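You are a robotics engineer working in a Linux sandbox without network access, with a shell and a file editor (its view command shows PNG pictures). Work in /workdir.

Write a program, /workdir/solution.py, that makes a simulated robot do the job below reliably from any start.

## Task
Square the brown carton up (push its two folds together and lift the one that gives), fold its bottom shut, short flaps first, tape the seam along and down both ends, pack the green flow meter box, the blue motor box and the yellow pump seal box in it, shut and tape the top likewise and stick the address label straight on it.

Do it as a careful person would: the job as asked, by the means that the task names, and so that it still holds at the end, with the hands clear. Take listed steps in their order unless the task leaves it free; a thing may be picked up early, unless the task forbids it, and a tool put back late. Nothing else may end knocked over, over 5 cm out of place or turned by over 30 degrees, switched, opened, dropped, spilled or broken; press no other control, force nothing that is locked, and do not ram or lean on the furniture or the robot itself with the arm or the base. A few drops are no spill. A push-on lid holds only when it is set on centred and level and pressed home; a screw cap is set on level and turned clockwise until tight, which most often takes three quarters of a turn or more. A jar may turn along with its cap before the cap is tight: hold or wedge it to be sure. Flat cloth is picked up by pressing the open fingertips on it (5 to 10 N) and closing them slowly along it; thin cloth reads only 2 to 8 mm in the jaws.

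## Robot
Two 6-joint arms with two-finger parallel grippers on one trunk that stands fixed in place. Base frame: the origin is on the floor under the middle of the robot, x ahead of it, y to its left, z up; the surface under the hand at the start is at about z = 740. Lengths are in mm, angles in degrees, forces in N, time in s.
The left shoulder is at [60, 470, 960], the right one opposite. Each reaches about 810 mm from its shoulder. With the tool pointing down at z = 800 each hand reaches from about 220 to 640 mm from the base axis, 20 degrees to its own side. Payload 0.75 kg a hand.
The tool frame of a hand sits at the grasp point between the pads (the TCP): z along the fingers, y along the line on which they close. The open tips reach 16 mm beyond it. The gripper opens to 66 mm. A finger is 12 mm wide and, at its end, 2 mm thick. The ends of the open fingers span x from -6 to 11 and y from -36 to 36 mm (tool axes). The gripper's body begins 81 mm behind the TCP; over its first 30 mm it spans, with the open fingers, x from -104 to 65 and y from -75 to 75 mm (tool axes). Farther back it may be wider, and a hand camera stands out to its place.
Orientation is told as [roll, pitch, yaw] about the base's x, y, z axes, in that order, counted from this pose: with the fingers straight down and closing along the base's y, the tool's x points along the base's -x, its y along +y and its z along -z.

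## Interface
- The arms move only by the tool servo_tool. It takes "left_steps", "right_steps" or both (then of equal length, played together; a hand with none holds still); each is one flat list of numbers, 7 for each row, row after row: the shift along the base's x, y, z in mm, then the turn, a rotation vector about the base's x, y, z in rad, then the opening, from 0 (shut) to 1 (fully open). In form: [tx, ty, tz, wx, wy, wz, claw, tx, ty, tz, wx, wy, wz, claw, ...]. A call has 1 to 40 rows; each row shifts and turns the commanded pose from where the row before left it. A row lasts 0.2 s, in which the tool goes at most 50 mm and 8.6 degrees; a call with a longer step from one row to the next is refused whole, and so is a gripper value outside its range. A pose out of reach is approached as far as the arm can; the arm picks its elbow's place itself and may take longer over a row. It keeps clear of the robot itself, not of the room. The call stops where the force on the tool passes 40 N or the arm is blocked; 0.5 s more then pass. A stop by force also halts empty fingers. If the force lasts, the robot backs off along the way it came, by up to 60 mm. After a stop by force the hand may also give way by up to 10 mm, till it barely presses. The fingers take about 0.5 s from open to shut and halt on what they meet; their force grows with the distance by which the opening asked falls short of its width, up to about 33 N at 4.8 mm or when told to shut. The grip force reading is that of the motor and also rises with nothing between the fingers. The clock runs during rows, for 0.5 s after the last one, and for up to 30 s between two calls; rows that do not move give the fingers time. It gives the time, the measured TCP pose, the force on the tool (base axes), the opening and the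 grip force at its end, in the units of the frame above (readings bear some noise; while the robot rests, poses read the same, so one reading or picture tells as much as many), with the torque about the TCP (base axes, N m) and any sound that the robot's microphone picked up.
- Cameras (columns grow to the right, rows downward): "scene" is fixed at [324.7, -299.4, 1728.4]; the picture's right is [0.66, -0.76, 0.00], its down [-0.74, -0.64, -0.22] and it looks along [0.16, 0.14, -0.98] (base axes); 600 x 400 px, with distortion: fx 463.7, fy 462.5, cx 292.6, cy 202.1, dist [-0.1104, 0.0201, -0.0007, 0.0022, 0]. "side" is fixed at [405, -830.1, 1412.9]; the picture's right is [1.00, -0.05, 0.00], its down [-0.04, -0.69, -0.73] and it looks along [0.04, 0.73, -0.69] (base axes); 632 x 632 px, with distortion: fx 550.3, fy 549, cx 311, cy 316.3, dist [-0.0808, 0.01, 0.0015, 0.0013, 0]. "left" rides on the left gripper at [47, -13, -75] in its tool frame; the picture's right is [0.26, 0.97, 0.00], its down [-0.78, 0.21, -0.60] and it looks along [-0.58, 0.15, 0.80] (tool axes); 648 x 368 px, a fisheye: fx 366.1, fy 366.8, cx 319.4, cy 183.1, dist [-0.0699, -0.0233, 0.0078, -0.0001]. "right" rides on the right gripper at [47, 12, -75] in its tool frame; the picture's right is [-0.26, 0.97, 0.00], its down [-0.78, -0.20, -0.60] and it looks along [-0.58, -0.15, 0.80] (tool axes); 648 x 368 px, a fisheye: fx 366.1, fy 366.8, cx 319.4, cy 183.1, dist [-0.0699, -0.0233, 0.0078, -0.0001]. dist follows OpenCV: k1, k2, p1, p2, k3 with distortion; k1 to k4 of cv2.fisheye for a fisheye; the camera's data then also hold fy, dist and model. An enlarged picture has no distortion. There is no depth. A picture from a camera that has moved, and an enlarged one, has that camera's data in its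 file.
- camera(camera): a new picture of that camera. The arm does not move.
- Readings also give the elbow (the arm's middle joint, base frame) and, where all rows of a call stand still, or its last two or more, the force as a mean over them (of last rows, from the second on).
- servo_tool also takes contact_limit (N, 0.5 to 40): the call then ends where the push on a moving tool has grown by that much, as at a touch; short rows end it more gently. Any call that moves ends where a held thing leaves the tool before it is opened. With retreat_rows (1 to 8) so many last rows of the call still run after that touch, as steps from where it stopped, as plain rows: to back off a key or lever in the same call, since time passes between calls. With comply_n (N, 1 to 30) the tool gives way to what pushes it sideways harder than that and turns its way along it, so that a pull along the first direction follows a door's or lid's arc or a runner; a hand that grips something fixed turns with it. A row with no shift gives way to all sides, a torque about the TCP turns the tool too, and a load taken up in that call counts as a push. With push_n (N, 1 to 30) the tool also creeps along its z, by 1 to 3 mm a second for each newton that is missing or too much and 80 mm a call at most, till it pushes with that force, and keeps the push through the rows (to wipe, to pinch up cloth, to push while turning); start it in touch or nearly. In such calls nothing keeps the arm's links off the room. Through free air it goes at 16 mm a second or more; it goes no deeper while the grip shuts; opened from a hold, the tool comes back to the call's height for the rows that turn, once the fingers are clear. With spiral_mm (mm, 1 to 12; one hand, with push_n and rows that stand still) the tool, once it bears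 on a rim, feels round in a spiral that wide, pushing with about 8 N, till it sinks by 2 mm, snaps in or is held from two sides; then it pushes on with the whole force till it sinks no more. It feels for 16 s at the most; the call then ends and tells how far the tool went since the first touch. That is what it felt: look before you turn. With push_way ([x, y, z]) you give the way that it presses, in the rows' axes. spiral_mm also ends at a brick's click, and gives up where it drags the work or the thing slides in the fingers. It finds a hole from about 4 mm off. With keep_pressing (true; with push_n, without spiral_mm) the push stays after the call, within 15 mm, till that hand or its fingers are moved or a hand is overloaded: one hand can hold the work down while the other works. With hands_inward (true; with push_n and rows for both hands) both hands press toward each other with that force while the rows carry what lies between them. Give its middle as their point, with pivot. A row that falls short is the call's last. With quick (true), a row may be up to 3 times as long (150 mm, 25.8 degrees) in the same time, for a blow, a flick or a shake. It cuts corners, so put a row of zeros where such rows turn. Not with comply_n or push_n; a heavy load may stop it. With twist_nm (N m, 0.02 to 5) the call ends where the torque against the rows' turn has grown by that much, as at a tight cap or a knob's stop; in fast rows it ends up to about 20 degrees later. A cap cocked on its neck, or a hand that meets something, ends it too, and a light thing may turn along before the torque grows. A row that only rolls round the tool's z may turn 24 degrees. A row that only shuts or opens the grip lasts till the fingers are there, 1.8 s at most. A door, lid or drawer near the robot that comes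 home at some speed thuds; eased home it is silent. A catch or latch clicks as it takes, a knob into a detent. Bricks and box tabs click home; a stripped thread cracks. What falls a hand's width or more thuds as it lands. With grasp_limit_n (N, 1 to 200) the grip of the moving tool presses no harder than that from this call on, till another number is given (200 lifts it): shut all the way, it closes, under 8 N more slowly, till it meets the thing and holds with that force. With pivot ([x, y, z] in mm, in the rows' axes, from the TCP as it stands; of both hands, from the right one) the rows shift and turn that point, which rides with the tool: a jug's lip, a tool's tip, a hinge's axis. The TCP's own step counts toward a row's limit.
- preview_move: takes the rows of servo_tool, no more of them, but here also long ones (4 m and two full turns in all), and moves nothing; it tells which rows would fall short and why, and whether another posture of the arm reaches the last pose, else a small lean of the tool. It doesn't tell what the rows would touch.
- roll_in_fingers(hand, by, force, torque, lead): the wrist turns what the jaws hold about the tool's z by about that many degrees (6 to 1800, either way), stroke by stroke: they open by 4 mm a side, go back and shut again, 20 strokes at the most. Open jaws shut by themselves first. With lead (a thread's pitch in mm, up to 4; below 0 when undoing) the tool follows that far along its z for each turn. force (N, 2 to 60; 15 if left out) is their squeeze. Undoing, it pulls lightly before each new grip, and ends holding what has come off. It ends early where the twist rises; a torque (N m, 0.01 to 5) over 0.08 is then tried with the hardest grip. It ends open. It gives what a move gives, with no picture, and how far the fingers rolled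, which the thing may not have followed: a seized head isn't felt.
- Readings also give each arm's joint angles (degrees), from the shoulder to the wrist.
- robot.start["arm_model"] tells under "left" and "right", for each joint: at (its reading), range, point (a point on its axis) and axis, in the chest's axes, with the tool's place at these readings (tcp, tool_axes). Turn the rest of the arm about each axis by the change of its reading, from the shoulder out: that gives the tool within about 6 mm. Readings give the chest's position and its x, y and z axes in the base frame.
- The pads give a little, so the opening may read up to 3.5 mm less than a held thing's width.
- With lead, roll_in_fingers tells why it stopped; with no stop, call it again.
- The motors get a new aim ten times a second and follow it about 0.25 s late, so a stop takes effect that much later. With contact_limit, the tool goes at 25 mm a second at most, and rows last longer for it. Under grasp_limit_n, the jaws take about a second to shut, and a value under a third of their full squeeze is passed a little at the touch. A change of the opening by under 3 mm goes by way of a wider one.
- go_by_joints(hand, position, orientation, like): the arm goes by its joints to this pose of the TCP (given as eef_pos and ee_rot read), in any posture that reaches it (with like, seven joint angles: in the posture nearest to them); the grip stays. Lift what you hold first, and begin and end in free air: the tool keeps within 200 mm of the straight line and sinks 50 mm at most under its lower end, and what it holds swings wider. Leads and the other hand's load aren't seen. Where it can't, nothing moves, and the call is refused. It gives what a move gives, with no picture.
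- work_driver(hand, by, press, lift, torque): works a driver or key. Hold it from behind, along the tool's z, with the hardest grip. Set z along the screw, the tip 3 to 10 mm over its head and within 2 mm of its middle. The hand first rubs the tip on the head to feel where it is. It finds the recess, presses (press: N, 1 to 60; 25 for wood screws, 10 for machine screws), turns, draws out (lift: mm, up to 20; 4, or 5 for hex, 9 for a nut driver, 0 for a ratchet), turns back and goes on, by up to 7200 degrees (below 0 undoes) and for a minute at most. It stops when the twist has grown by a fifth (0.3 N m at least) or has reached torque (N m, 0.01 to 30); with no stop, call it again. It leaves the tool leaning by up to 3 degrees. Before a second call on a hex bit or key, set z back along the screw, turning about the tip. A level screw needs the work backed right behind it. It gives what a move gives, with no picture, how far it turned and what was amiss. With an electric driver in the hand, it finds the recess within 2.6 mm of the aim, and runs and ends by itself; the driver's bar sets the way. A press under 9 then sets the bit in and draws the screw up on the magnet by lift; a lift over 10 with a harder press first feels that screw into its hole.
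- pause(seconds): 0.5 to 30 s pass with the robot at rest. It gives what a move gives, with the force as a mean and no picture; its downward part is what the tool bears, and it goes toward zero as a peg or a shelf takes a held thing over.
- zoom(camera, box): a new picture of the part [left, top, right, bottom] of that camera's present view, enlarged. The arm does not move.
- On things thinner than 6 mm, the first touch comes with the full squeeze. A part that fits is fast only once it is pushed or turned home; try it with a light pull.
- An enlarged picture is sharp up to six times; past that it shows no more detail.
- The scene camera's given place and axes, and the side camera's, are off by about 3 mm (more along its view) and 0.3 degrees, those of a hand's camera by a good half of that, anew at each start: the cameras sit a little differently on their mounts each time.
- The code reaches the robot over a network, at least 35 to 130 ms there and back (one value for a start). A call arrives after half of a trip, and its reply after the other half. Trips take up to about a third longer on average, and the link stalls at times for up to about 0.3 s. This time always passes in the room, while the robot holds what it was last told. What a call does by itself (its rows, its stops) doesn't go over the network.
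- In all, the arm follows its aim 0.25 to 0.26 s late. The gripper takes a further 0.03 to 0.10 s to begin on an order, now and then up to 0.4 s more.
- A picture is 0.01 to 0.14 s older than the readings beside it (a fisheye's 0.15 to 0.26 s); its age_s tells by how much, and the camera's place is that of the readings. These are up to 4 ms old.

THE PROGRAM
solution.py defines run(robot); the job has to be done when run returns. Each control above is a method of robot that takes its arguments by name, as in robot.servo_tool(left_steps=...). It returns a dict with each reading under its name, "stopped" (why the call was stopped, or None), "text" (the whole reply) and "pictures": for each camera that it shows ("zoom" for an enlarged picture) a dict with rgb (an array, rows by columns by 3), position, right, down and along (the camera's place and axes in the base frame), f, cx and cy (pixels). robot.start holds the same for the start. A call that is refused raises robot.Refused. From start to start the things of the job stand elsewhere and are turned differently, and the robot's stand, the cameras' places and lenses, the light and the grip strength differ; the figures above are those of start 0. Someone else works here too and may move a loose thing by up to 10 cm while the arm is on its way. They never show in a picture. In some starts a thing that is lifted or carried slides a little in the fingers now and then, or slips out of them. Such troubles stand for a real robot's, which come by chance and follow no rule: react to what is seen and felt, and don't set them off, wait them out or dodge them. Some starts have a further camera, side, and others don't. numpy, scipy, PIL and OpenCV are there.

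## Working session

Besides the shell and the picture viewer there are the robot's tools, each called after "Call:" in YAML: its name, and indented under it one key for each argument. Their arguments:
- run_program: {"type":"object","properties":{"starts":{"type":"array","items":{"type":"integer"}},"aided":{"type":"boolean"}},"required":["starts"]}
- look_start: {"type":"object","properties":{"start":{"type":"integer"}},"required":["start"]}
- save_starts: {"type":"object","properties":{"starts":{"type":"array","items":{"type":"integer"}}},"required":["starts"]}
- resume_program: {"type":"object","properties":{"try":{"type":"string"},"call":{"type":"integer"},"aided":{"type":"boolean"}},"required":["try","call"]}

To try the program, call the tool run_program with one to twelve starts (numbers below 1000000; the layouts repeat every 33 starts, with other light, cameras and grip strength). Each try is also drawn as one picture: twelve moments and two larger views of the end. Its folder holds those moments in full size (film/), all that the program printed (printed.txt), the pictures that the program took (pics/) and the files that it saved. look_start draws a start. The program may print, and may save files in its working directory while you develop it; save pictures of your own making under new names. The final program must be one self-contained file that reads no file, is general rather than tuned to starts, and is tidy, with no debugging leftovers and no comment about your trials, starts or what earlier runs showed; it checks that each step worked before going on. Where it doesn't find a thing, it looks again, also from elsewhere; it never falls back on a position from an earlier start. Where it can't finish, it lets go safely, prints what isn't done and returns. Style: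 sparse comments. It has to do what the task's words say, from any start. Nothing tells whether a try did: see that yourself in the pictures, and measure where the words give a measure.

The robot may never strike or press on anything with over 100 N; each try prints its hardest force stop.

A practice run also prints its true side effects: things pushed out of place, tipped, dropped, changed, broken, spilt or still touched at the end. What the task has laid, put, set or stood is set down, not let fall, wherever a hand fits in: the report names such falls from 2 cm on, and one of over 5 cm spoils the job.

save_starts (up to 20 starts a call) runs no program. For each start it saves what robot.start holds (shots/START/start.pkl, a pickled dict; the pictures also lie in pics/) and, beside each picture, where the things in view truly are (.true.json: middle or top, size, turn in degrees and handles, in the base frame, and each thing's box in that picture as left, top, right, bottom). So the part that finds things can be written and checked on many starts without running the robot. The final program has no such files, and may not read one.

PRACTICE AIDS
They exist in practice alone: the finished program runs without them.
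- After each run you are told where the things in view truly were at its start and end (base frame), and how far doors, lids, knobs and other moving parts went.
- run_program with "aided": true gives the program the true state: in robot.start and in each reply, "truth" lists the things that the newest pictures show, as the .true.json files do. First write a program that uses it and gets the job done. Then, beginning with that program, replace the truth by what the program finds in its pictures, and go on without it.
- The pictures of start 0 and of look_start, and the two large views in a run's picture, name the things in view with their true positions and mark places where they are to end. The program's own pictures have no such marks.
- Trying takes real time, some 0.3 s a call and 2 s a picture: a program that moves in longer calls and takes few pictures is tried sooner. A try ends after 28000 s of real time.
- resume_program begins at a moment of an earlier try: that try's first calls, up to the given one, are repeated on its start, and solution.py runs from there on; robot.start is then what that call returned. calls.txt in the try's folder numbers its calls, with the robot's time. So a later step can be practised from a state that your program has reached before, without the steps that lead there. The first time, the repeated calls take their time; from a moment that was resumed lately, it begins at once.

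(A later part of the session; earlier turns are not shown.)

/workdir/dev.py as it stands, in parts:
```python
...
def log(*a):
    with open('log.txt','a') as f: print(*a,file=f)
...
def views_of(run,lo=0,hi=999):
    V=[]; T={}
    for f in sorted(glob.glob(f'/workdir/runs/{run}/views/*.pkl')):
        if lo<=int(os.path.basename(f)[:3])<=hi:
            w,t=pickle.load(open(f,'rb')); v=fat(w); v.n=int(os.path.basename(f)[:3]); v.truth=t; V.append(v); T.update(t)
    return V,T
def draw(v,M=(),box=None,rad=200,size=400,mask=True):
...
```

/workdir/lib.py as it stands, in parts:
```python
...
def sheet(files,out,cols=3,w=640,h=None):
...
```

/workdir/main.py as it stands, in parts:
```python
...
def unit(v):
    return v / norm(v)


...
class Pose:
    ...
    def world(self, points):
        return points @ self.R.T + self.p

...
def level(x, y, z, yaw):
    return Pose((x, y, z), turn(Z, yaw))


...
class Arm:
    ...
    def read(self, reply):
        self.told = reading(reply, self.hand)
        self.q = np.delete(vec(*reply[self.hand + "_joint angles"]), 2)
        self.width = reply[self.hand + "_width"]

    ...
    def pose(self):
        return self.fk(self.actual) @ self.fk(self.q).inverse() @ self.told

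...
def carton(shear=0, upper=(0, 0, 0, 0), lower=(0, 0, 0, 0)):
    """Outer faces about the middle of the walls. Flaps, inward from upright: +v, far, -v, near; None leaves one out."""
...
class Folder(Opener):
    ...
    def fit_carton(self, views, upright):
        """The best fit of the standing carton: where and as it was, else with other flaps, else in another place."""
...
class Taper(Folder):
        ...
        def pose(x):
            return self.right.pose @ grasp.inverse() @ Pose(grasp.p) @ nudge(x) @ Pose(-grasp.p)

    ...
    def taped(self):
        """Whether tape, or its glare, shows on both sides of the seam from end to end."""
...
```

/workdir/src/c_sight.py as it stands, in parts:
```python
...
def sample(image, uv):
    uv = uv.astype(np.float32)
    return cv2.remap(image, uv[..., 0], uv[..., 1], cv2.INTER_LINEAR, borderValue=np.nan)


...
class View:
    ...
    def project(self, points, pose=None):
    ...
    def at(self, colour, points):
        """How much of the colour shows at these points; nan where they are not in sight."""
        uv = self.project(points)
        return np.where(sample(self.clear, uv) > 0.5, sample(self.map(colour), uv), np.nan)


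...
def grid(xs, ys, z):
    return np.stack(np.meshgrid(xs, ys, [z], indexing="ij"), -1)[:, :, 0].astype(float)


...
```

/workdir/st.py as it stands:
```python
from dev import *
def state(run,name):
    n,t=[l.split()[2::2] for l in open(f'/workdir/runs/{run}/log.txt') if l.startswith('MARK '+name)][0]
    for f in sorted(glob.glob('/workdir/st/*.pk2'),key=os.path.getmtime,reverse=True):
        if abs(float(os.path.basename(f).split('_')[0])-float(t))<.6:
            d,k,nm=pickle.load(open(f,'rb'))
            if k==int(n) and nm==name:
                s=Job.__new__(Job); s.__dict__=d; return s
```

```bash
cd /workdir; awk '/MARK pack/{f=1} f{print} /TROUBLE/{if(f&&c++>=0)exit}' runs/079_start2/log.txt | cut -c1-190 | tail -22 | sed 's/bb=90//;s/fb=90//;s/lb=90//;s/rb=90//'; echo; awk '/MARK shut2/{f=1} f{print} /TROUBLE/{if(f&&c++>=0)exit}' runs/079_start0/log.txt | cut -c1-190 | tail -14; sed -n '1607p;1821p;1809p' main.py
```

```text
#581 888s unsplay:1689 L 467 -7 953 e 2 3 -2 r1 w0 f6 | R 322 -252 955 e -0 1 2 r1 w0 f6 | c 395 -133 792 y-32 t90  bt=-4  lw=90 
#582 892s settle:1561 L 318 590 1044 e -2 -4 -1 r0 w0 f8 | R 318 -590 1044 e -2 0 1 r0 w0 f6 | C 439 -64 792 y-32 bt=-4 
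  fit finder True 0.83 1406 397 -127 -32 -0 50 0 -7 -0 0.5s | C 439 -64 792 y-32 bt=-4
#585 900s approach:1553 L 426 -21 991 e 1 3 6 r0 w0 f9 | c 395 -133 792 y-32 t90 bt=-4   lw=90  
  fit approach True 0.86 1726 397 -127 -32 0 47 0 -7 -0 0.1s | c 395 -133 792 y-32 t90 bt=-4   lw=90 
#588 904s crease_longs:1597 R 384 -148 972 e 3 -2 -3 r1 w66 f12 | c 395 -133 792 y-32 t90  bt=-4  lw=90  
#589 905s crease_longs:1598 L 410 -47 956 e 1 1 1 r0 w0 f11 | R 384 -148 897 e 1 1 -0 r0 w66 f5 | c 395 -133 792 y-32 t90  bt=-4   lw=90 
#590 906s crease_longs:1599 R 384 -148 856 e -3 -1 2 r0 w66 f14 F 0 0 -3 | c 395 -133 792 y-32 t90  bt=-4   lw=90 
#591 908s crease_longs:1601 L 410 -47 941 e 1 0 2 r0 w0 f12 F 0 0 -1 | c 395 -133 792 y-32 t90  bt=-4   lw=90 
#592 908s crease_longs:1601 L 404 -57 941 e -4 -2 -0 r1 w0 f4 F -1 -2 -4 | c 395 -133 792 y-32 t90  bt=-4  ft=11  lw=90 
#593 909s crease_longs:1601 L 396 -69 938 e -4 -2 -2 r1 w0 f2 F -1 -2 -4 | c 395 -133 792 y-32 t90  bt=-4  ft=21  lw=90 
#594 910s crease_longs:1601 L 388 -83 931 e 3 2 -1 r1 w0 f18 F -1 -2 -4 | c 395 -133 792 y-32 t90  bt=-4  ft=28  lt=3 lw=90 
#595 911s crease_longs:1601 L 381 -95 921 e 10 6 9 r1 w0 f23 F -1 -2 -4 | c 395 -142 792 y-32 t90   ft=28  lt=3 lw=90 
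#596 914s crease_longs:1602 R 341 -216 987 e -3 -2 1 r1 w66 f11 | c 393 -145 792 y-32 t90  bt=-4  ft=28  lt=3 lw=90 
#597 915s crease_longs:1604 L 376 -105 910 e 8 -0 17 r2 w0 f15 F -1 -1 -4 | c 391 -154 792 y-29 t90  bt=-4  ft=30  lt=3 lw=90 
#598 916s crease_longs:1604 L 371 -113 898 e 8 -3 26 r3 w0 f21 F -1 -1 -4 | c 390 -160 792 y-28 t90  bt=-4  ft=32  lt=3 lw=90 
#599 920s crease_longs:1605 R 386 -207 956 e -0 3 1 r0 w0 f10 | c 390 -160 792 y-28 t90  bt=-3  ft=32  lt=3 lw=90 
#600 921s crease_longs:1607 R 386 -207 941 e -2 3 18 r4 w0 f29 F 0 0 -1 | c 390 -160 792 y-28 t90   ft=32  lt=3 lw=90 
#601 921s crease_longs:1607 R 392 -197 941 e -3 0 16 r2 w0 f26 F 1 2 -4 | c 390 -160 792 y-28 t90  bt=2  ft=33  lt=3 lw=90 
#602 922s crease_longs:1607 R 399 -184 938 e 4 -7 17 r2 w0 f30 F 1 2 -4 | c 398 -156 792 y-24 t90  bt=2  ft=33  lt=3 lw=90 
#603 924s crease_longs:1607 R 408 -171 931 e 11 -17 25 r4 w0 f5 F 1 2 -4 | c 407 -150 792 y-20 t90  bt=-4  ft=33  lw=90 STOP stopped in row 2 (right hand): the force on the to
TROUBLE Trouble('the arm stopped in row 2 (right hand): the force on the tool passed its limit at 40 N (the readings are from after the stop)') shut:1635 crease_longs:1607 go:384 move:381

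#645 979s lay_strip:1809 R 530 -201 1062 e -1 1 -2 r1 w22 f10 | c 398 -135 792 y-30 t90 bt=58 ft=54 rt=-8 G 156 -16 32 13 3 est 152 1 27 12 -0 
#646 984s approach:1553 L 359 -92 939 e -3 -0 2 r0 w66 f14 | c 398 -135 792 y-30 t90 bt=58 ft=54 rt=-8 G 156 -16 35 13 3 est 153 2 30 13 -1 
  fit approach True 0.91 1826 398 -134 -30 -0 50 -6 51 3 0.1s | c 398 -135 792 y-30 t90 bt=58 ft=54 rt=-8 G 156 -16 35 13 3 est 153 2 30 13 -1
#650 986s lay_strip:1812 L 352 -105 919 e 3 2 0 r0 w66 f16 | R 531 -202 1053 e 0 -0 6 r1 w22 f10 | c 398 -135 792 y-30 t90 bt=58 ft=54 rt=-8 G 155 -14 30 12 2 est 152 3 26 11 -1 
#651 987s lay_strip:1812 L 352 -105 919 e 0 -1 1 r1 w66 f15 | R 531 -202 1053 e -0 -3 0 r0 w22 f1 | c 398 -135 792 y-30 t90 bt=58 ft=54 rt=-8 G 156 -21 24 12 3 est 153 -3 20 11 0 
#652 989s lay_strip:1813 L 352 -105 864 e 5 -9 42 r4 w50 f34 F 0 0 -11 | c 398 -134 792 y-31 t90 bt=58 ft=57 lt=3 rt=-8 G 154 -20 24 11 4 est 152 -3 19 11 0 
#654 990s lay_strip:1815 R 521 -197 976 e -2 1 -6 r1 w22 f16 | c 398 -134 792 y-31 t90 bt=58 ft=57 lt=3 rt=-8 G 132 -17 -58 9 4 est 131 -2 -63 9 1 
#655 991s lay_strip:1815 R 521 -197 976 e 0 -1 0 r0 w22 f14 | c 398 -134 792 y-31 t90 bt=58 ft=57 lt=4 rt=-8 G 139 -16 -52 10 3 est 137 -0 -57 10 -0 
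#656 995s roll:1803 R 507 -189 1030 e -1 -2 -1 r4 w22 f13 F -3 2 0 | c 398 -134 792 y-31 t90 bt=58 ft=58 lt=4 rt=-3 G 119 -11 -1 9 1 est 111 0 -4 7 -1  heard: rip
#657 997s lay_strip:1817 R 482 -174 1054 e 7 -8 3 r1 w22 f17 F -0 0 0 | c 398 -134 792 y-31 t90 bt=58 ft=58 lt=4 G 121 -14 29 16 1 est 113 -2 25 14 -0 
#658 1001s roll:1803 R 428 -144 1044 e 35 -42 -4 r5 w23 f30 F -1 0 -6 | c 397 -134 794 y-31 t90 bt=58 ft=58 lt=4 rt=4 G 122 -38 14 23 3 est 103 -25 9 17 1 
#659 1005s lay_strip:1819 L 430 -78 877 e 25 15 19 r2 w20 f24 | c 436 -78 792 y-90 t90 bt=59 ft=57 lt=4 rt=4 G 149 -41 26 27 22 est 46 -14 5 14 1 
#660 1006s lay_strip:1821 L 430 -78 862 e 26 15 30 r3 w20 f10 F 0 0 -12 | c 436 -81 792 y-90 t90 bt=58 ft=57 lt=4 rt=4 G 150 -42 26 28 22 est 48 -16 5 14 2 STOP stopped in row 4 (left hand):
TROUBLE Trouble('the arm stopped in row 4 (left hand): the force on the tool passed its limit at 42 N (the readings are from after the stop)') tape:1853 lay_strip:65 lay_strip:1821 go:384
            self.go(right, flap_edge(box, -1, *step), speed=60)
        self.send(right, roller(far + 35, 30, 13), speed=170)
        self.go(left, beside_seam(box, force=12), speed=60)
```

```bash
cd /workdir; ls runs/079_start1/ runs/079_start1/film; ls runs/079_start1/views | awk -F_ '$1>300' | tr '\n' ' '; sed -n '300,308p' runs/079_start1/calls.txt | cut -c1-200; grep -E "stuck|taped" runs/079_*/log.txt | sed 's/runs.079_//;s/.log.txt//' | tr '\n' ';'; for s in 0 1 2 4 11 14 17 23; do echo "$s: $(grep -E 'roll:18|lay_strip:18' runs/079_start$s/log.txt | grep -E 'heard|roll:' | sed -E 's/^#([0-9]+) [0-9]+s ([a-z_]+):([0-9]+).*G /\1 \2:\3 /; s/ est.*heard://; s/ est.*//; s/rip/r/g; s/, //g' | head -8| tr '\n' '|')"; done
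```

```text
runs/079_start1/:
calls.txt
film
film.png
log.txt
pics
printed.txt
solution.py
views

runs/079_start1/film:
00_0s.png
01_56s.png
02_92s.png
03_191s.png
04_254s.png
05_304s.png
06_363s.png
07_426s.png
08_502s.png
09_562s.png
10_614s.png
11_631s.png
320_scene.pkl 321_side.pkl 322_scene.pkl 323_side.pkl 324_scene.pkl 325_side.pkl 327_scene.pkl 328_side.pkl 329_right.pkl 337_scene.pkl 338_side.pkl 339_left.pkl 344_left.pkl 367_scene.pkl 368_side.pkl 380_scene.pkl 381_side.pkl 393_scene.pkl 394_side.pkl 395_scene.pkl 396_side.pkl 300 443.2 s servo_tool
301 447.0 s servo_tool
302 448.2 s servo_tool
303 456.8 s servo_tool
304 458.2 s servo_tool
305 462.0 s servo_tool
306 464.8 s servo_tool
307 466.4 s servo_tool
308 467.5 s servo_tool
start0:  stuck True;start0:  taped True;start1:  stuck False;start1:  stuck False;start11:  stuck True;start14:  stuck True;start14:  taped True;start17:  stuck True;start17:  taped True;start2:  stuck True;start2:  taped True;start23:  stuck True;start23:  taped True;start4:  stuck True;start4:  taped True;0: 274 roll:1803 120 9 -4 9 -2 rr|276 roll:1803 41 4 11 14 -1 rr|280 roll:1803 -107 4 10 37 -2|282 roll:1803 -122 -3 -58 52 2 rr|286 lay_str:1827 -211 1 1 40 0 snap|656 roll:1803 119 -11 -1 9 1 r|658 roll:1803 122 -38 14 23 3|
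1: 298 roll:1803 121 9 -15 12 -0 rr|300 roll:1803 45 7 10 14 -1 rr|304 roll:1803 -85 -1 11 44 -1|305 lay_str:1823 -125 -0 -22 52 0 r|306 roll:1803 -122 -3 -72 50 2 r|310 lay_str:1827 -211 3 -9 39 0 snap|348 roll:1803 121 13 -17 12 0 rr|350 roll:1803 47 13 10 15 -1 rr|
2: 389 roll:1803 122 1 -8 10 -0 rr|391 roll:1803 44 -4 10 15 -0 rr|395 roll:1803 -100 -11 10 39 -0 r|397 roll:1803 -120 -14 -55 54 2 rr|401 lay_str:1827 -209 -12 2 42 1 snap|
4: 279 roll:1803 121 3 -9 10 -0 rr|281 roll:1803 41 -3 10 15 0 rr|285 roll:1803 -99 -4 10 39 -1 r|287 roll:1803 -121 -10 -58 53 2 rr|291 lay_str:1827 -207 -5 3 42 0 snap|
11: 238 roll:1803 120 3 -3 10 -1 rr|239 lay_str:1817 106 3 19 14 -0 r|240 roll:1803 45 -2 10 15 -0 rr|244 roll:1803 -98 -1 10 39 -1 r|246 roll:1803 -120 -4 -54 55 2 rr|250 lay_str:1827 -210 3 2 43 0 snap|
14: 238 roll:1803 119 -1 -7 9 -1 rr|240 roll:1803 47 -4 10 15 -0 rr|244 roll:1803 -95 -5 10 40 -1 r|246 roll:1803 -121 -6 -57 54 2 rr|250 lay_str:1827 -210 0 1 42 0 snap|
17: 288 roll:1803 119 -1 -3 12 -0 rr|289 lay_str:1817 96 -2 20 12 0 r|290 roll:1803 37 -3 11 14 -0 rr|291 lay_str:1819 37 -3 11 14 -0 r|294 roll:1803 -96 -6 10 41 -1 r|296 roll:1803 -121 -9 -62 51 2 rr|300 lay_str:1827 -215 -4 -2 40 -0 snap|
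23: 261 roll:1803 115 3 3 10 -1 rr|263 roll:1803 40 -6 10 15 1 rr|267 roll:1803 -118 -8 -1 37 -1 r|269 roll:1803 -120 -3 -52 55 2 rr|273 lay_str:1827 -211 -1 5 43 1 snap|
```

View /workdir/runs/079_start1/film.png

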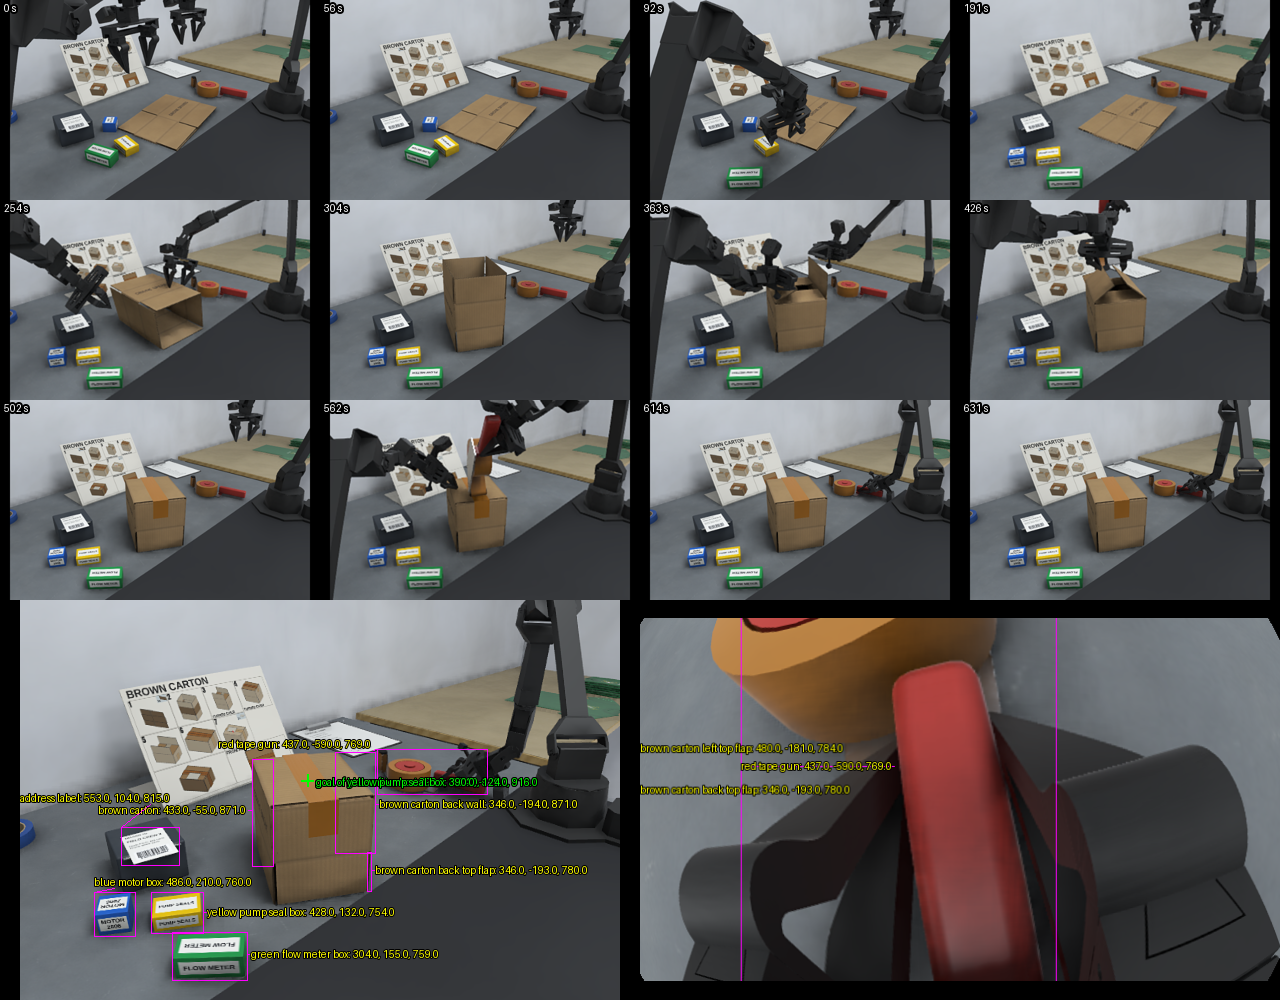

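```bash
cd /workdir; cat > t31.py <<'E'
from st import *
for st in (0,2,4,14,17,23):
    run=f'079_start{st}'; s=state(run,'tape1')
    L=open(f'runs/{run}/log.txt').read().splitlines()
    n0=[int(l.split()[2]) for l in L if l.startswith('MARK tape1')][0]
    n1=[int(l.split()[0][1:]) for l in L if 'turn_over:1647' in l][0]
    for n in (n0,n1):
        V,T=views_of(run,n+1,n+2); V=[v for v in V if v.name not in HANDS]
        s.look=lambda: V
        f,p=s.fit_carton(V,n==n1); s.carton=level(*p.p[:2],TABLE+LONG_HINGE+FLAP,p.yaw)
        strip, card = (s.carton.world(grid(np.arange(-100, 101, 4), (-v, v), TOP)) for v in (7, 55))
        o=[]
        for view in V:
            light = sample(view.light, view.project(strip)) / np.nanmedian(sample(view.light, view.project(card)))
            o.append('%s tape %.2f light %.2f'%(view.name,np.mean(view.at('tape',strip)>.4),np.nanmedian(light)))
        print(st,n,s.taped(),o)
ims=[]
for run,lo,hi in (('079_start0',499,640),('079_start2',571,600),('076_start3',400,506)):
    V,T=views_of(run,lo,hi)
    for v in V:
        if v.name in HANDS or unit(v.pose.p-(430,-200,TABLE))[2]<.9: continue
        t=v.truth; C=v.est['carton'] if hasattr(v,'est') else None
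        if C is None: continue
        o=[]
        for side in (-1,1):
            P=C.world(grid(side*np.arange(40,100,4),np.arange(-60,61,4),SHORT_HINGE+8))
            o.append('%.2f'%np.mean(v.at('brown',P)<.5))
        print(run,v.n,o,[(k[:5],round(x['now'])) for k,x in t.items() if 'top flap' in k and k[0] in 'lr'])
        if len(ims)<12 and v.n%3!=0: ims.append(draw(v,box=C.p,rad=170,size=250))
sheet(ims,'v/a.png',6) if 0 else cv2.imwrite('v/a.png',np.vstack([np.hstack((ims+[ims[0]*0]*12)[i:i+6]) for i in (0,6)]))
E
./py t31.py; sed -n 1,75p src/c_sight.py
```

```text
0 302 True ['scene tape 1.00 light 0.87', 'side tape 1.00 light 0.88']
0 324 False ['scene tape 0.00 light 1.21', 'side tape 0.00 light 1.02']
2 417 True ['scene tape 0.61 light 0.90', 'side tape 1.00 light 0.87']
2 438 False ['scene tape 0.00 light 0.95', 'side tape 0.00 light 1.32']
4 307 True ['scene tape 0.87 light 0.87', 'side tape 1.00 light 0.88']
4 328 False ['scene tape 0.00 light 1.02', 'side tape 0.00 light 1.25']
14 266 True ['scene tape 1.00 light 0.88', 'side tape 0.00 light 1.33']
14 286 False ['scene tape 0.00 light 1.20', 'side tape 0.00 light 1.44']
17 316 True ['scene tape 0.96 light 0.91', 'side tape 0.35 light 1.03']
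17 336 False ['scene tape 0.02 light 0.92', 'side tape 0.00 light 1.61']
23 289 True ['scene tape 0.99 light 0.90', 'side tape 1.00 light 0.87']
23 309 False ['scene tape 0.00 light 1.67', 'side tape 0.00 light 0.87']
079_start0 500 ['0.24', '0.63'] []
079_start0 503 ['0.24', '0.63'] [('left ', 0), ('right', 0)]
079_start0 512 ['0.25', '0.62'] []
079_start0 515 ['0.25', '0.61'] [('left ', 0), ('right', 0)]
079_start0 552 ['0.18', '0.26'] []
079_start0 555 ['0.18', '0.26'] [('left ', -1), ('right', -9)]
079_start0 563 ['0.17', '0.29'] []
079_start0 566 ['0.18', '0.29'] [('left ', -1), ('right', -9)]
079_start0 579 ['0.19', '0.29'] []
079_start0 582 ['0.19', '0.29'] [('left ', 1), ('right', -9)]
079_start0 617 ['0.24', '0.22'] []
079_start0 620 ['0.17', '0.20'] [('left ', 1), ('right', -9)]
079_start0 629 ['0.16', '0.23'] []
079_start0 632 ['0.16', '0.23'] []
079_start0 634 ['0.16', '0.22'] []
079_start0 637 ['0.18', '0.22'] []
079_start2 573 ['0.35', '0.29'] []
079_start2 576 ['0.33', '0.28'] [('left ', 0), ('right', 0)]
079_start2 584 ['0.33', '0.26'] []
079_start2 587 ['0.35', '0.31'] [('left ', 0), ('right', 0)]
076_start3 401 ['0.23', '0.21'] []
076_start3 404 ['0.23', '0.21'] []
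076_start3 407 ['0.23', '0.21'] []
076_start3 420 ['0.23', '0.21'] []
076_start3 423 ['0.23', '0.21'] [('left ', 0)]
076_start3 438 ['0.23', '0.33'] []
076_start3 441 ['0.23', '0.32'] []
076_start3 451 ['0.34', '0.34'] []
076_start3 468 ['0.00', '0.00'] []
076_start3 505 ['0.00', '0.00'] []

# ---------------------------------------------------------------- pictures

# hue, its tolerance, and the strengths of colour between which a pixel begins to count and counts fully
COLOURS = {"brown": (-58, 15, 0, 0.37), "tape": (-59, 12, 0.44, 0.68), "yellow": (-82, 13, 0, 0.8),
           "green": (-147, 28, 0, 0.7), "blue": (133, 25, 0, 0.55), "red": (-6, 22, 0, 0.75)}
RIM = np.linspace(0, 1, 11)[:, None]
Fit = namedtuple("Fit", "x share length")


def camera_pose(picture):
    return Pose(picture["position"], axes(vec(*picture["along"]), vec(*picture["down"])))


def ramp(value, low, high):
    return np.clip((value - low) / (high - low), 0, 1)


def sample(image, uv):
    uv = uv.astype(np.float32)
    return cv2.remap(image, uv[..., 0], uv[..., 1], cv2.INTER_LINEAR, borderValue=np.nan)


def grey_of(rgb):
    """The colour cast and the brightness of the grey that fills most of a picture."""
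    p = rgb.reshape(-1, 3)[::7] + 8.0
    tint, cast = np.log(p[:, ::2] / p[:, 1:2]), np.zeros(2)
    for radius in (0.2, 0.12, 0.08, 0.05):
        grey = (p[:, 1] > 50) & (p.max(1) < 250) & (np.linalg.norm(tint - cast, axis=1) < radius)
        if grey.sum() < 50:
            return cast, np.median(p[:, 1])
        cast = np.median(tint[grey], 0)
    return cast, np.percentile(p[grey, 1], 60)


class View:
    def __init__(self, name, picture, grey=None):
        self.name, self.data, self.told = name, picture, camera_pose(picture)
        self.pose, self.grey, self.maps = self.told, grey or grey_of(picture["rgb"]), {}
        p = cv2.GaussianBlur(picture["rgb"].astype(np.float32), (0, 0), 0.7) + 8
        tint = np.log(p[..., ::2] / p[..., 1:2]) - self.grey[0]
        self.hue, self.strength = np.degrees(np.arctan2(tint[..., 1], tint[..., 0])), np.linalg.norm(tint, axis=-1)
        self.light = (p[..., 1] / self.grey[1]).astype(np.float32)
        self.clear = np.ones_like(self.light)

    def map(self, colour):
        if colour not in self.maps:
            if colour == "white":
                m = ramp(self.light, 1.1, 1.7) * ramp(self.strength, 0.3, 0.15)
            else:
                hue, tolerance, low, high = COLOURS[colour]
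                m = ramp(self.strength, low, high) * ramp(np.abs(wrap(self.hue - hue)), tolerance + 4, tolerance - 4)
            if colour in BOXES:
                printed = np.maximum(m, self.map("white") * cv2.dilate(m, np.ones((25, 25))))
                m = cv2.morphologyEx(printed, cv2.MORPH_CLOSE, np.ones((5, 5)))
            self.maps[colour] = m.astype(np.float32)
        return self.maps[colour]

    def project(self, points, pose=None):
        q, d = (pose or self.pose).local(points), self.data
        r = np.hypot(q[..., 0], q[..., 1]) + 1e-9
        angle = np.arctan2(r, q[..., 2])
        if d.get("model") == "fisheye":
            t = np.minimum(angle, 1.25)
            out = t * np.polyval([*d["dist"][::-1], 1], t * t) + angle - t
        else:
            out = np.tan(np.minimum(angle, 1.0))
        x, y = q[..., 0] / r * out, q[..., 1] / r * out
        if d.get("model") == "radial":
            k1, k2, p1, p2, k3 = d["dist"]
            s = np.polyval([k3, k2, k1, 1], out ** 2)
            x, y = (x * s + 2 * p1 * x * y + p2 * (out ** 2 + 2 * x * x),
                    y * s + 2 * p2 * x * y + p1 * (out ** 2 + 2 * y * y))
        return np.stack([d["cx"] + d["f"] * x, d["cy"] + d.get("fy", d["f"]) * y], -1)
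```

```bash
cd /workdir; grep -n "^def carton" -A24 src/d_things.py; grep -n "^def panels" -A10 src/*.py; grep -n "^LONG\|^SHORT\|^END\|^TOP\|^ROLL\|^LABEL\|^FEEDER\|^CARD" src/d_things.py; grep -n "def at" -A4 src/c_sight.py; grep -n "^def grid" -A3 src/*.py;  grep -n "^def find_box" -A28 src/d_things.py; cat dry.py
```

```text
17:def carton(shear=0, upper=(0, 0, 0, 0), lower=(0, 0, 0, 0)):
18-    """Outer faces about the middle of the walls. Flaps, inward from upright: +v, far, -v, near; None leaves one out."""
19-    side = vec(sin(shear), cos(shear), 0) * SHORT
20-    corners = [side - X * LONG, side + X * LONG, X * LONG - side, -X * LONG - side]
21-    quads = []
22-    for i, (a, b) in enumerate(zip(corners, corners[1:] + corners[:1])):
23-        along = unit(b - a)
24-        out = np.cross(Z, along)
25-        hinge = SHORT_HINGE if i % 2 else LONG_HINGE
26-        quads.append(vec(a - Z * hinge, b - Z * hinge, b + Z * hinge, a + Z * hinge) + out * CARD)
27-        for up, angle in ((Z, upper[i]), (-Z, lower[i])):
28-            if angle is not None:
29-                flap, face = (up * cos(angle) - out * sin(angle)) * FLAP, out * cos(angle) + up * sin(angle)
30-                c, d = a + along * 2, b - along * 2
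31-                quads.append(vec(c, d, d + flap, c + flap) + up * hinge + face * CARD)
32-    return np.array(quads)
33-
34-
35-def panels(pose, flaps, inward=False):
36-    """The walls and upper flaps as blocks, thickened away from the side on which the hand is."""
37-    blocks = []
38-    for quad in pose.world(carton(0, flaps, (None,) * 4)):
39-        along, up = quad[1] - quad[0], quad[3] - quad[0]
40-        R = axes(np.cross(along, up), up)
41-        blocks.append(Block(Pose(quad.mean(0) - R[:, 2] * (-20 if inward else 20 - CARD), R), (norm(along), norm(up), 40)))
src/d_things.py:35:def panels(pose, flaps, inward=False):
src/d_things.py-36-    """The walls and upper flaps as blocks, thickened away from the side on which the hand is."""
src/d_things.py-37-    blocks = []
src/d_things.py-38-    for quad in pose.world(carton(0, flaps, (None,) * 4)):
src/d_things.py-39-        along, up = quad[1] - quad[0], quad[3] - quad[0]
src/d_things.py-40-        R = axes(np.cross(along, up), up)
src/d_things.py-41-        blocks.append(Block(Pose(quad.mean(0) - R[:, 2] * (-20 if inward else 20 - CARD), R), (norm(along), norm(up), 40)))
src/d_things.py-42-    return blocks
src/d_things.py-43-
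src/d_things.py-44-
src/d_things.py-45-def lying(base, angle):
4:LONG, SHORT, CARD, FLAP = 105.0, 80.0, 3.5, 81.5     # half the inner length and width, thickness, flap length
5:LONG_HINGE, SHORT_HINGE = 50.5, 47.2                 # above the middle of the walls
6:TOP, END = LONG_HINGE + CARD, LONG + CARD            # the outer faces
9:LABEL, FEEDER_TOP = (100.0, 76.0), TABLE + 75
10:ROLL, ROLLER, HANDLE, WHEEL = vec(36.5, 9.5, 0), vec(141.5, -50.5, 0), vec(-90.5, -17, 0), 12.0
83:    def at(self, colour, points):
84-        """How much of the colour shows at these points; nan where they are not in sight."""
85-        uv = self.project(points)
86-        return np.where(sample(self.clear, uv) > 0.5, sample(self.map(colour), uv), np.nan)
87-
src/c_sight.py:95:def grid(xs, ys, z):
src/c_sight.py-96-    return np.stack(np.meshgrid(xs, ys, [z], indexing="ij"), -1)[:, :, 0].astype(float)
src/c_sight.py-97-
src/c_sight.py-98-
86:def find_box(views, colour, near=None, anywhere=True):
87-    """The box as a Block, whichever face it lies on, or None."""
88-    a, b, c = BOXES[colour]
89-    for some in each_and_all(views) * bool(near):
90-        found = fit(some, lambda x: box_model(colour, near.size, x), (*near.pose.p[:2], near.pose.yaw), (20, 20, 20))
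91-        if found.share > 0.7 and found.length > 90:
92-            return Block(level(*found.x[:2], near.pose.p[2], found.x[2]), near.size)
93-    for some in each_and_all(views) * anywhere:
94-        for _, middle, _, yaw in [p for p in blobs(some, colour, TABLE + c * 0.7, 7) if 500 < p[0] < 14000][:2]:
95-            fits = [(best_fit(some, lambda x: box_model(colour, size, x),
96-                              [(*middle, yaw + d) for d in (0, 30, 60, 90, 120, 150)], (20, 20, 25)), size, bonus)
97-                    for size, bonus in (((a, b, c), 0.1), ((a, c, b), 0), ((b, c, a), 0))]
98-            found, size, _ = max(fits, key=lambda f: f[0].share + f[2])
99-            if found.share > 0.55 and found.length > 90:
100-                return Block(level(*found.x[:2], TABLE + size[2] / 2, found.x[2]), size)
101-    return None
102-
103-
104-def find_flat(views):
105-    """x, y, yaw and wall angle of the flat carton, or None."""
106-    for some in each_and_all(views):
107-        for _, middle, _, yaw in [p for p in blobs(some, "brown", TABLE + 8, 3) if p[0] > 25000][:1]:
108-            yaws = [wrap(yaw + d + 70, 180) - 70 for d in (0, -15, 15, 90)]
109-            guesses = [(middle[0] - 80 * cos(a), middle[1] - 80 * sin(a), a, FLAT) for a in yaws]
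110-            found = best_fit(views, lying_model, guesses, (40, 40, 20, 0.5), spans=(50, 40, 30, 20, 12, 7, 4))
111-            if found.share > 0.55 and found.length > 450:
112-                return found.x
113-    return None
114-
from dev import *
import dev
LAY=pickle.load(open('/workdir/lay.pkl','rb'))
def parts(a):
    n=[('rail',(-22,28,-76,76,-110,-78)),('cube',(28,62,-24,24,-96,-74)),('mount',(-114,-60,-27,27,-132,-94)),('arm',(-70,-22,-20,20,-138,-115)),('wrist',(-33,33,-33,33,-230,-110))]
    o={k:Block(a.pose@Pose(np.reshape(v,(3,2)).mean(1)),np.diff(np.reshape(v,(3,2))).ravel()) for k,v in n}; w=a.opening/2
    for z in (4,-20,-44,-66):
        t=min(1,(16-z)/72)
        for sg in(1,-1): o[f'fin{z}{sg}']=Block(a.pose@Pose((0,sg*(w+1+14*t),z)),(12+44*t,2+28*t,24))
    if len(a.carried) and a.weight:
        G=a.pose@a.gunpose; o.update({k:Block(G@p.pose,p.size*(.9,.9,1)) for k,p in GUN_PARTS.items()})
    return o
def hands(a,b):
    A,B=parts(a),parts(b); PA={k:v.points() for k,v in A.items()}; PB={k:v.points() for k,v in B.items()}
    return min((min(A[i].gap(PB[j]),B[j].gap(PA[i])),f':{i[:5]}/{j[:5]}') for i in A for j in B if norm(A[i].pose.p-B[j].pose.p)<200) if any(norm(x.pose.p-y.pose.p)<200 for x in A.values() for y in B.values()) else (99,'')
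main.find_gun=lambda views,near=None:near
class Fake:
    Refused=ValueError
    def __init__(s,k): s.start=pickle.load(open(f'/workdir/shots/{k}/start.pkl','rb'))
class Dry(Job):
    verbose=False
    def setup(s,k):
        s.right.gunpose=GUN_GRASP.inverse(); s.k=k; s.t=0; s.notes=[]; s.lay=LAY[k]; s.picks=''
    def caller(s):
        st=sys._getframe(2)
        while st.f_back and st.f_code.co_name in('move','go','glide','fly','sweep','travel','send','grip','rest','play','hop'): st=st.f_back
        return f'{st.f_code.co_name}:{st.f_lineno}'
    def play(s,tracks,**o):
        n=len(next(iter(tracks.values()))); s.t+=n*.2+.6; worst={}
        for i in range(n):
            for a,t in tracks.items():
                a.command(t[i][0],t[i][2]); a.q=t[i][0]; a.told=a.fk(a.q); a.width=a.opening=t[i][1]
            if i%2 and i<n-1: continue
            for a in tracks:
                P=a.pose.world(a.cloud()); b=s.left if a is s.right else s.right
                G={k:x.gap(P) for k,x in {**s.things,'plat':PLATFORM,'back':BACK,'table':TABLE_TOP}.items() if k!='unknown'}
                
                if norm(a.pose.p-b.pose.p)<450 and os.environ.get('H'):
                    g,nm=hands(a,b); G['hand'+nm]=g-6
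                for k,g in G.items(): worst[a.hand[0]+'-'+k]=min(g,worst.get(a.hand[0]+'-'+k,1e3))
        c=s.caller(); f=c.split(':')[0]
        bad={k:round(g) for k,g in worst.items() if g<2 and not('carton' in k and f not in('pick','take_gun','return_gun','bend_wrist','clear_space','carry','pack','line_up','shut')) and not('table' in k and g>-2.5)
             and not(f in('pick','put','release','slide') and k[2:] in BOXES and (g>-2 or n==2)) and not(f in('take_gun','put_gun','slide_gun') and k[2:]=='handle')}
        if bad: s.notes.append(f'{c} {bad}')
        if s.verbose: print(c,n,*[f'{a.hand[0]} {I(a.pose.p)} q {I(a.q)} |' for a in tracks],bad or '')
        s.heard='snap' if f=='lay_strip' and s.carton.local(s.right.pose(*s.right.nose))[0]<-215 else 'rip'*9
        return True
    def grip(s,a,w):
        super().grip(a,w); f=sys._getframe(1); n=f.f_code.co_name
        if n=='pick': s.picks+=f" {a.hand[0].upper()}{f.f_locals['colour'][0]}{pitch_of(f.f_locals['grasp']):.0f}"
        return {'pick':lambda:girth(f.f_locals['box'],f.f_locals['grasp'])-1.5,'take_gun':lambda:22,'lift_by_flap':lambda:3}.get(n,lambda:w)()
    def hop(s,a,q): a.q=q; a.told=a.fk(q); a.anchor()
    def wait(s,t): s.t+=t
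    def look(s,*a): return []
    def search(s,finder,where,what): return {'the tape gun':getattr(s,'gun',None),'the label':getattr(s,'label',None)}[what]
    def see_box(s,c,v): return s.things[c]
    def see_gun(s,*a): pass
    def see_carton(s,*a,**k): pass
    def fit_carton(s,v,u): return main.Fit(None,1,1000),s.carton
    def approach_lying(s,**aims): s.travel(**aims)
    def taped(s): return True
    def see_lying(s,*angles,arms=()):
        s.angle=18 if angles==(FLAT,18) else s.angle if len(angles)==4 else 87 if 86 in angles else FLAT; s.things['carton']=lying_block(s.base,s.angle)
    def survey(s):
        L=s.lay; s.angle=FLAT; s.rest(); s.base=level(*L['flat'][:2],TABLE,L['flat'][2]); s.see_lying(FLAT); s.things.update(L['boxes'])
        s.lay_gun(L['gun'] or level(470,-620,769,10)); s.lay_label(L['label'])
    def plan_packing(s,c):
        p=super().plan_packing(c)
        if p: s.picks+=' [%.0f]'%min(s.fits(s.right,p.place@p.grasp+Z*up,s.obstacles(c,'carton')+panels(s.carton,s.flaps),p.opening) for up in(0,25,50))
        return p
    def put(s,a,place,*r):
        s.picks+='>'+I(place.p[:2]).replace(' ',','); super().put(a,place,*r)
    def move(s,left=None,right=None,**o):
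        for a,w in zip(s.both,(left,right)):
            for x in (w if isinstance(w,list) else [w] if w else []):
                if a.stretch(x.pose)>REACH+10: s.notes.append(f'{s.caller()} {a.hand} stretch {a.stretch(x.pose):.0f}')
        return super().move(left,right,**o)
    def slide(s,w,f):
        s.picks+=' slide'+''.join(h[0] for h in w); super().slide(w,f)
    def dragx(s):
        s.picks+=' drag'; super().drag()
if __name__=='__main__':
    ks=[int(a) for a in sys.argv[1:]] or range(33); Dry.verbose=bool(os.environ.get('V'))
    for k in ks:
        s=Dry(Fake(k)); s.setup(k); t0=time.time(); end='ok'
        for name,step in s.steps():
            try: step()
            except Trouble as e: end=f'{name}: {e} @ {traceback.extract_tb(e.__traceback__)[1].name}:{[f.lineno for f in traceback.extract_tb(e.__traceback__)[1:4]]}'; break
        op=getattr(s,'opening_place',s.base)
        print(k,f'{s.t:.0f}s',I([*op.p[:2],op.yaw,s.unease(op)]),s.picks[:150],'=>',end); 
        for n in list(dict.fromkeys(s.notes))[:int(os.environ.get('N',8))]: print('     ',n)
```

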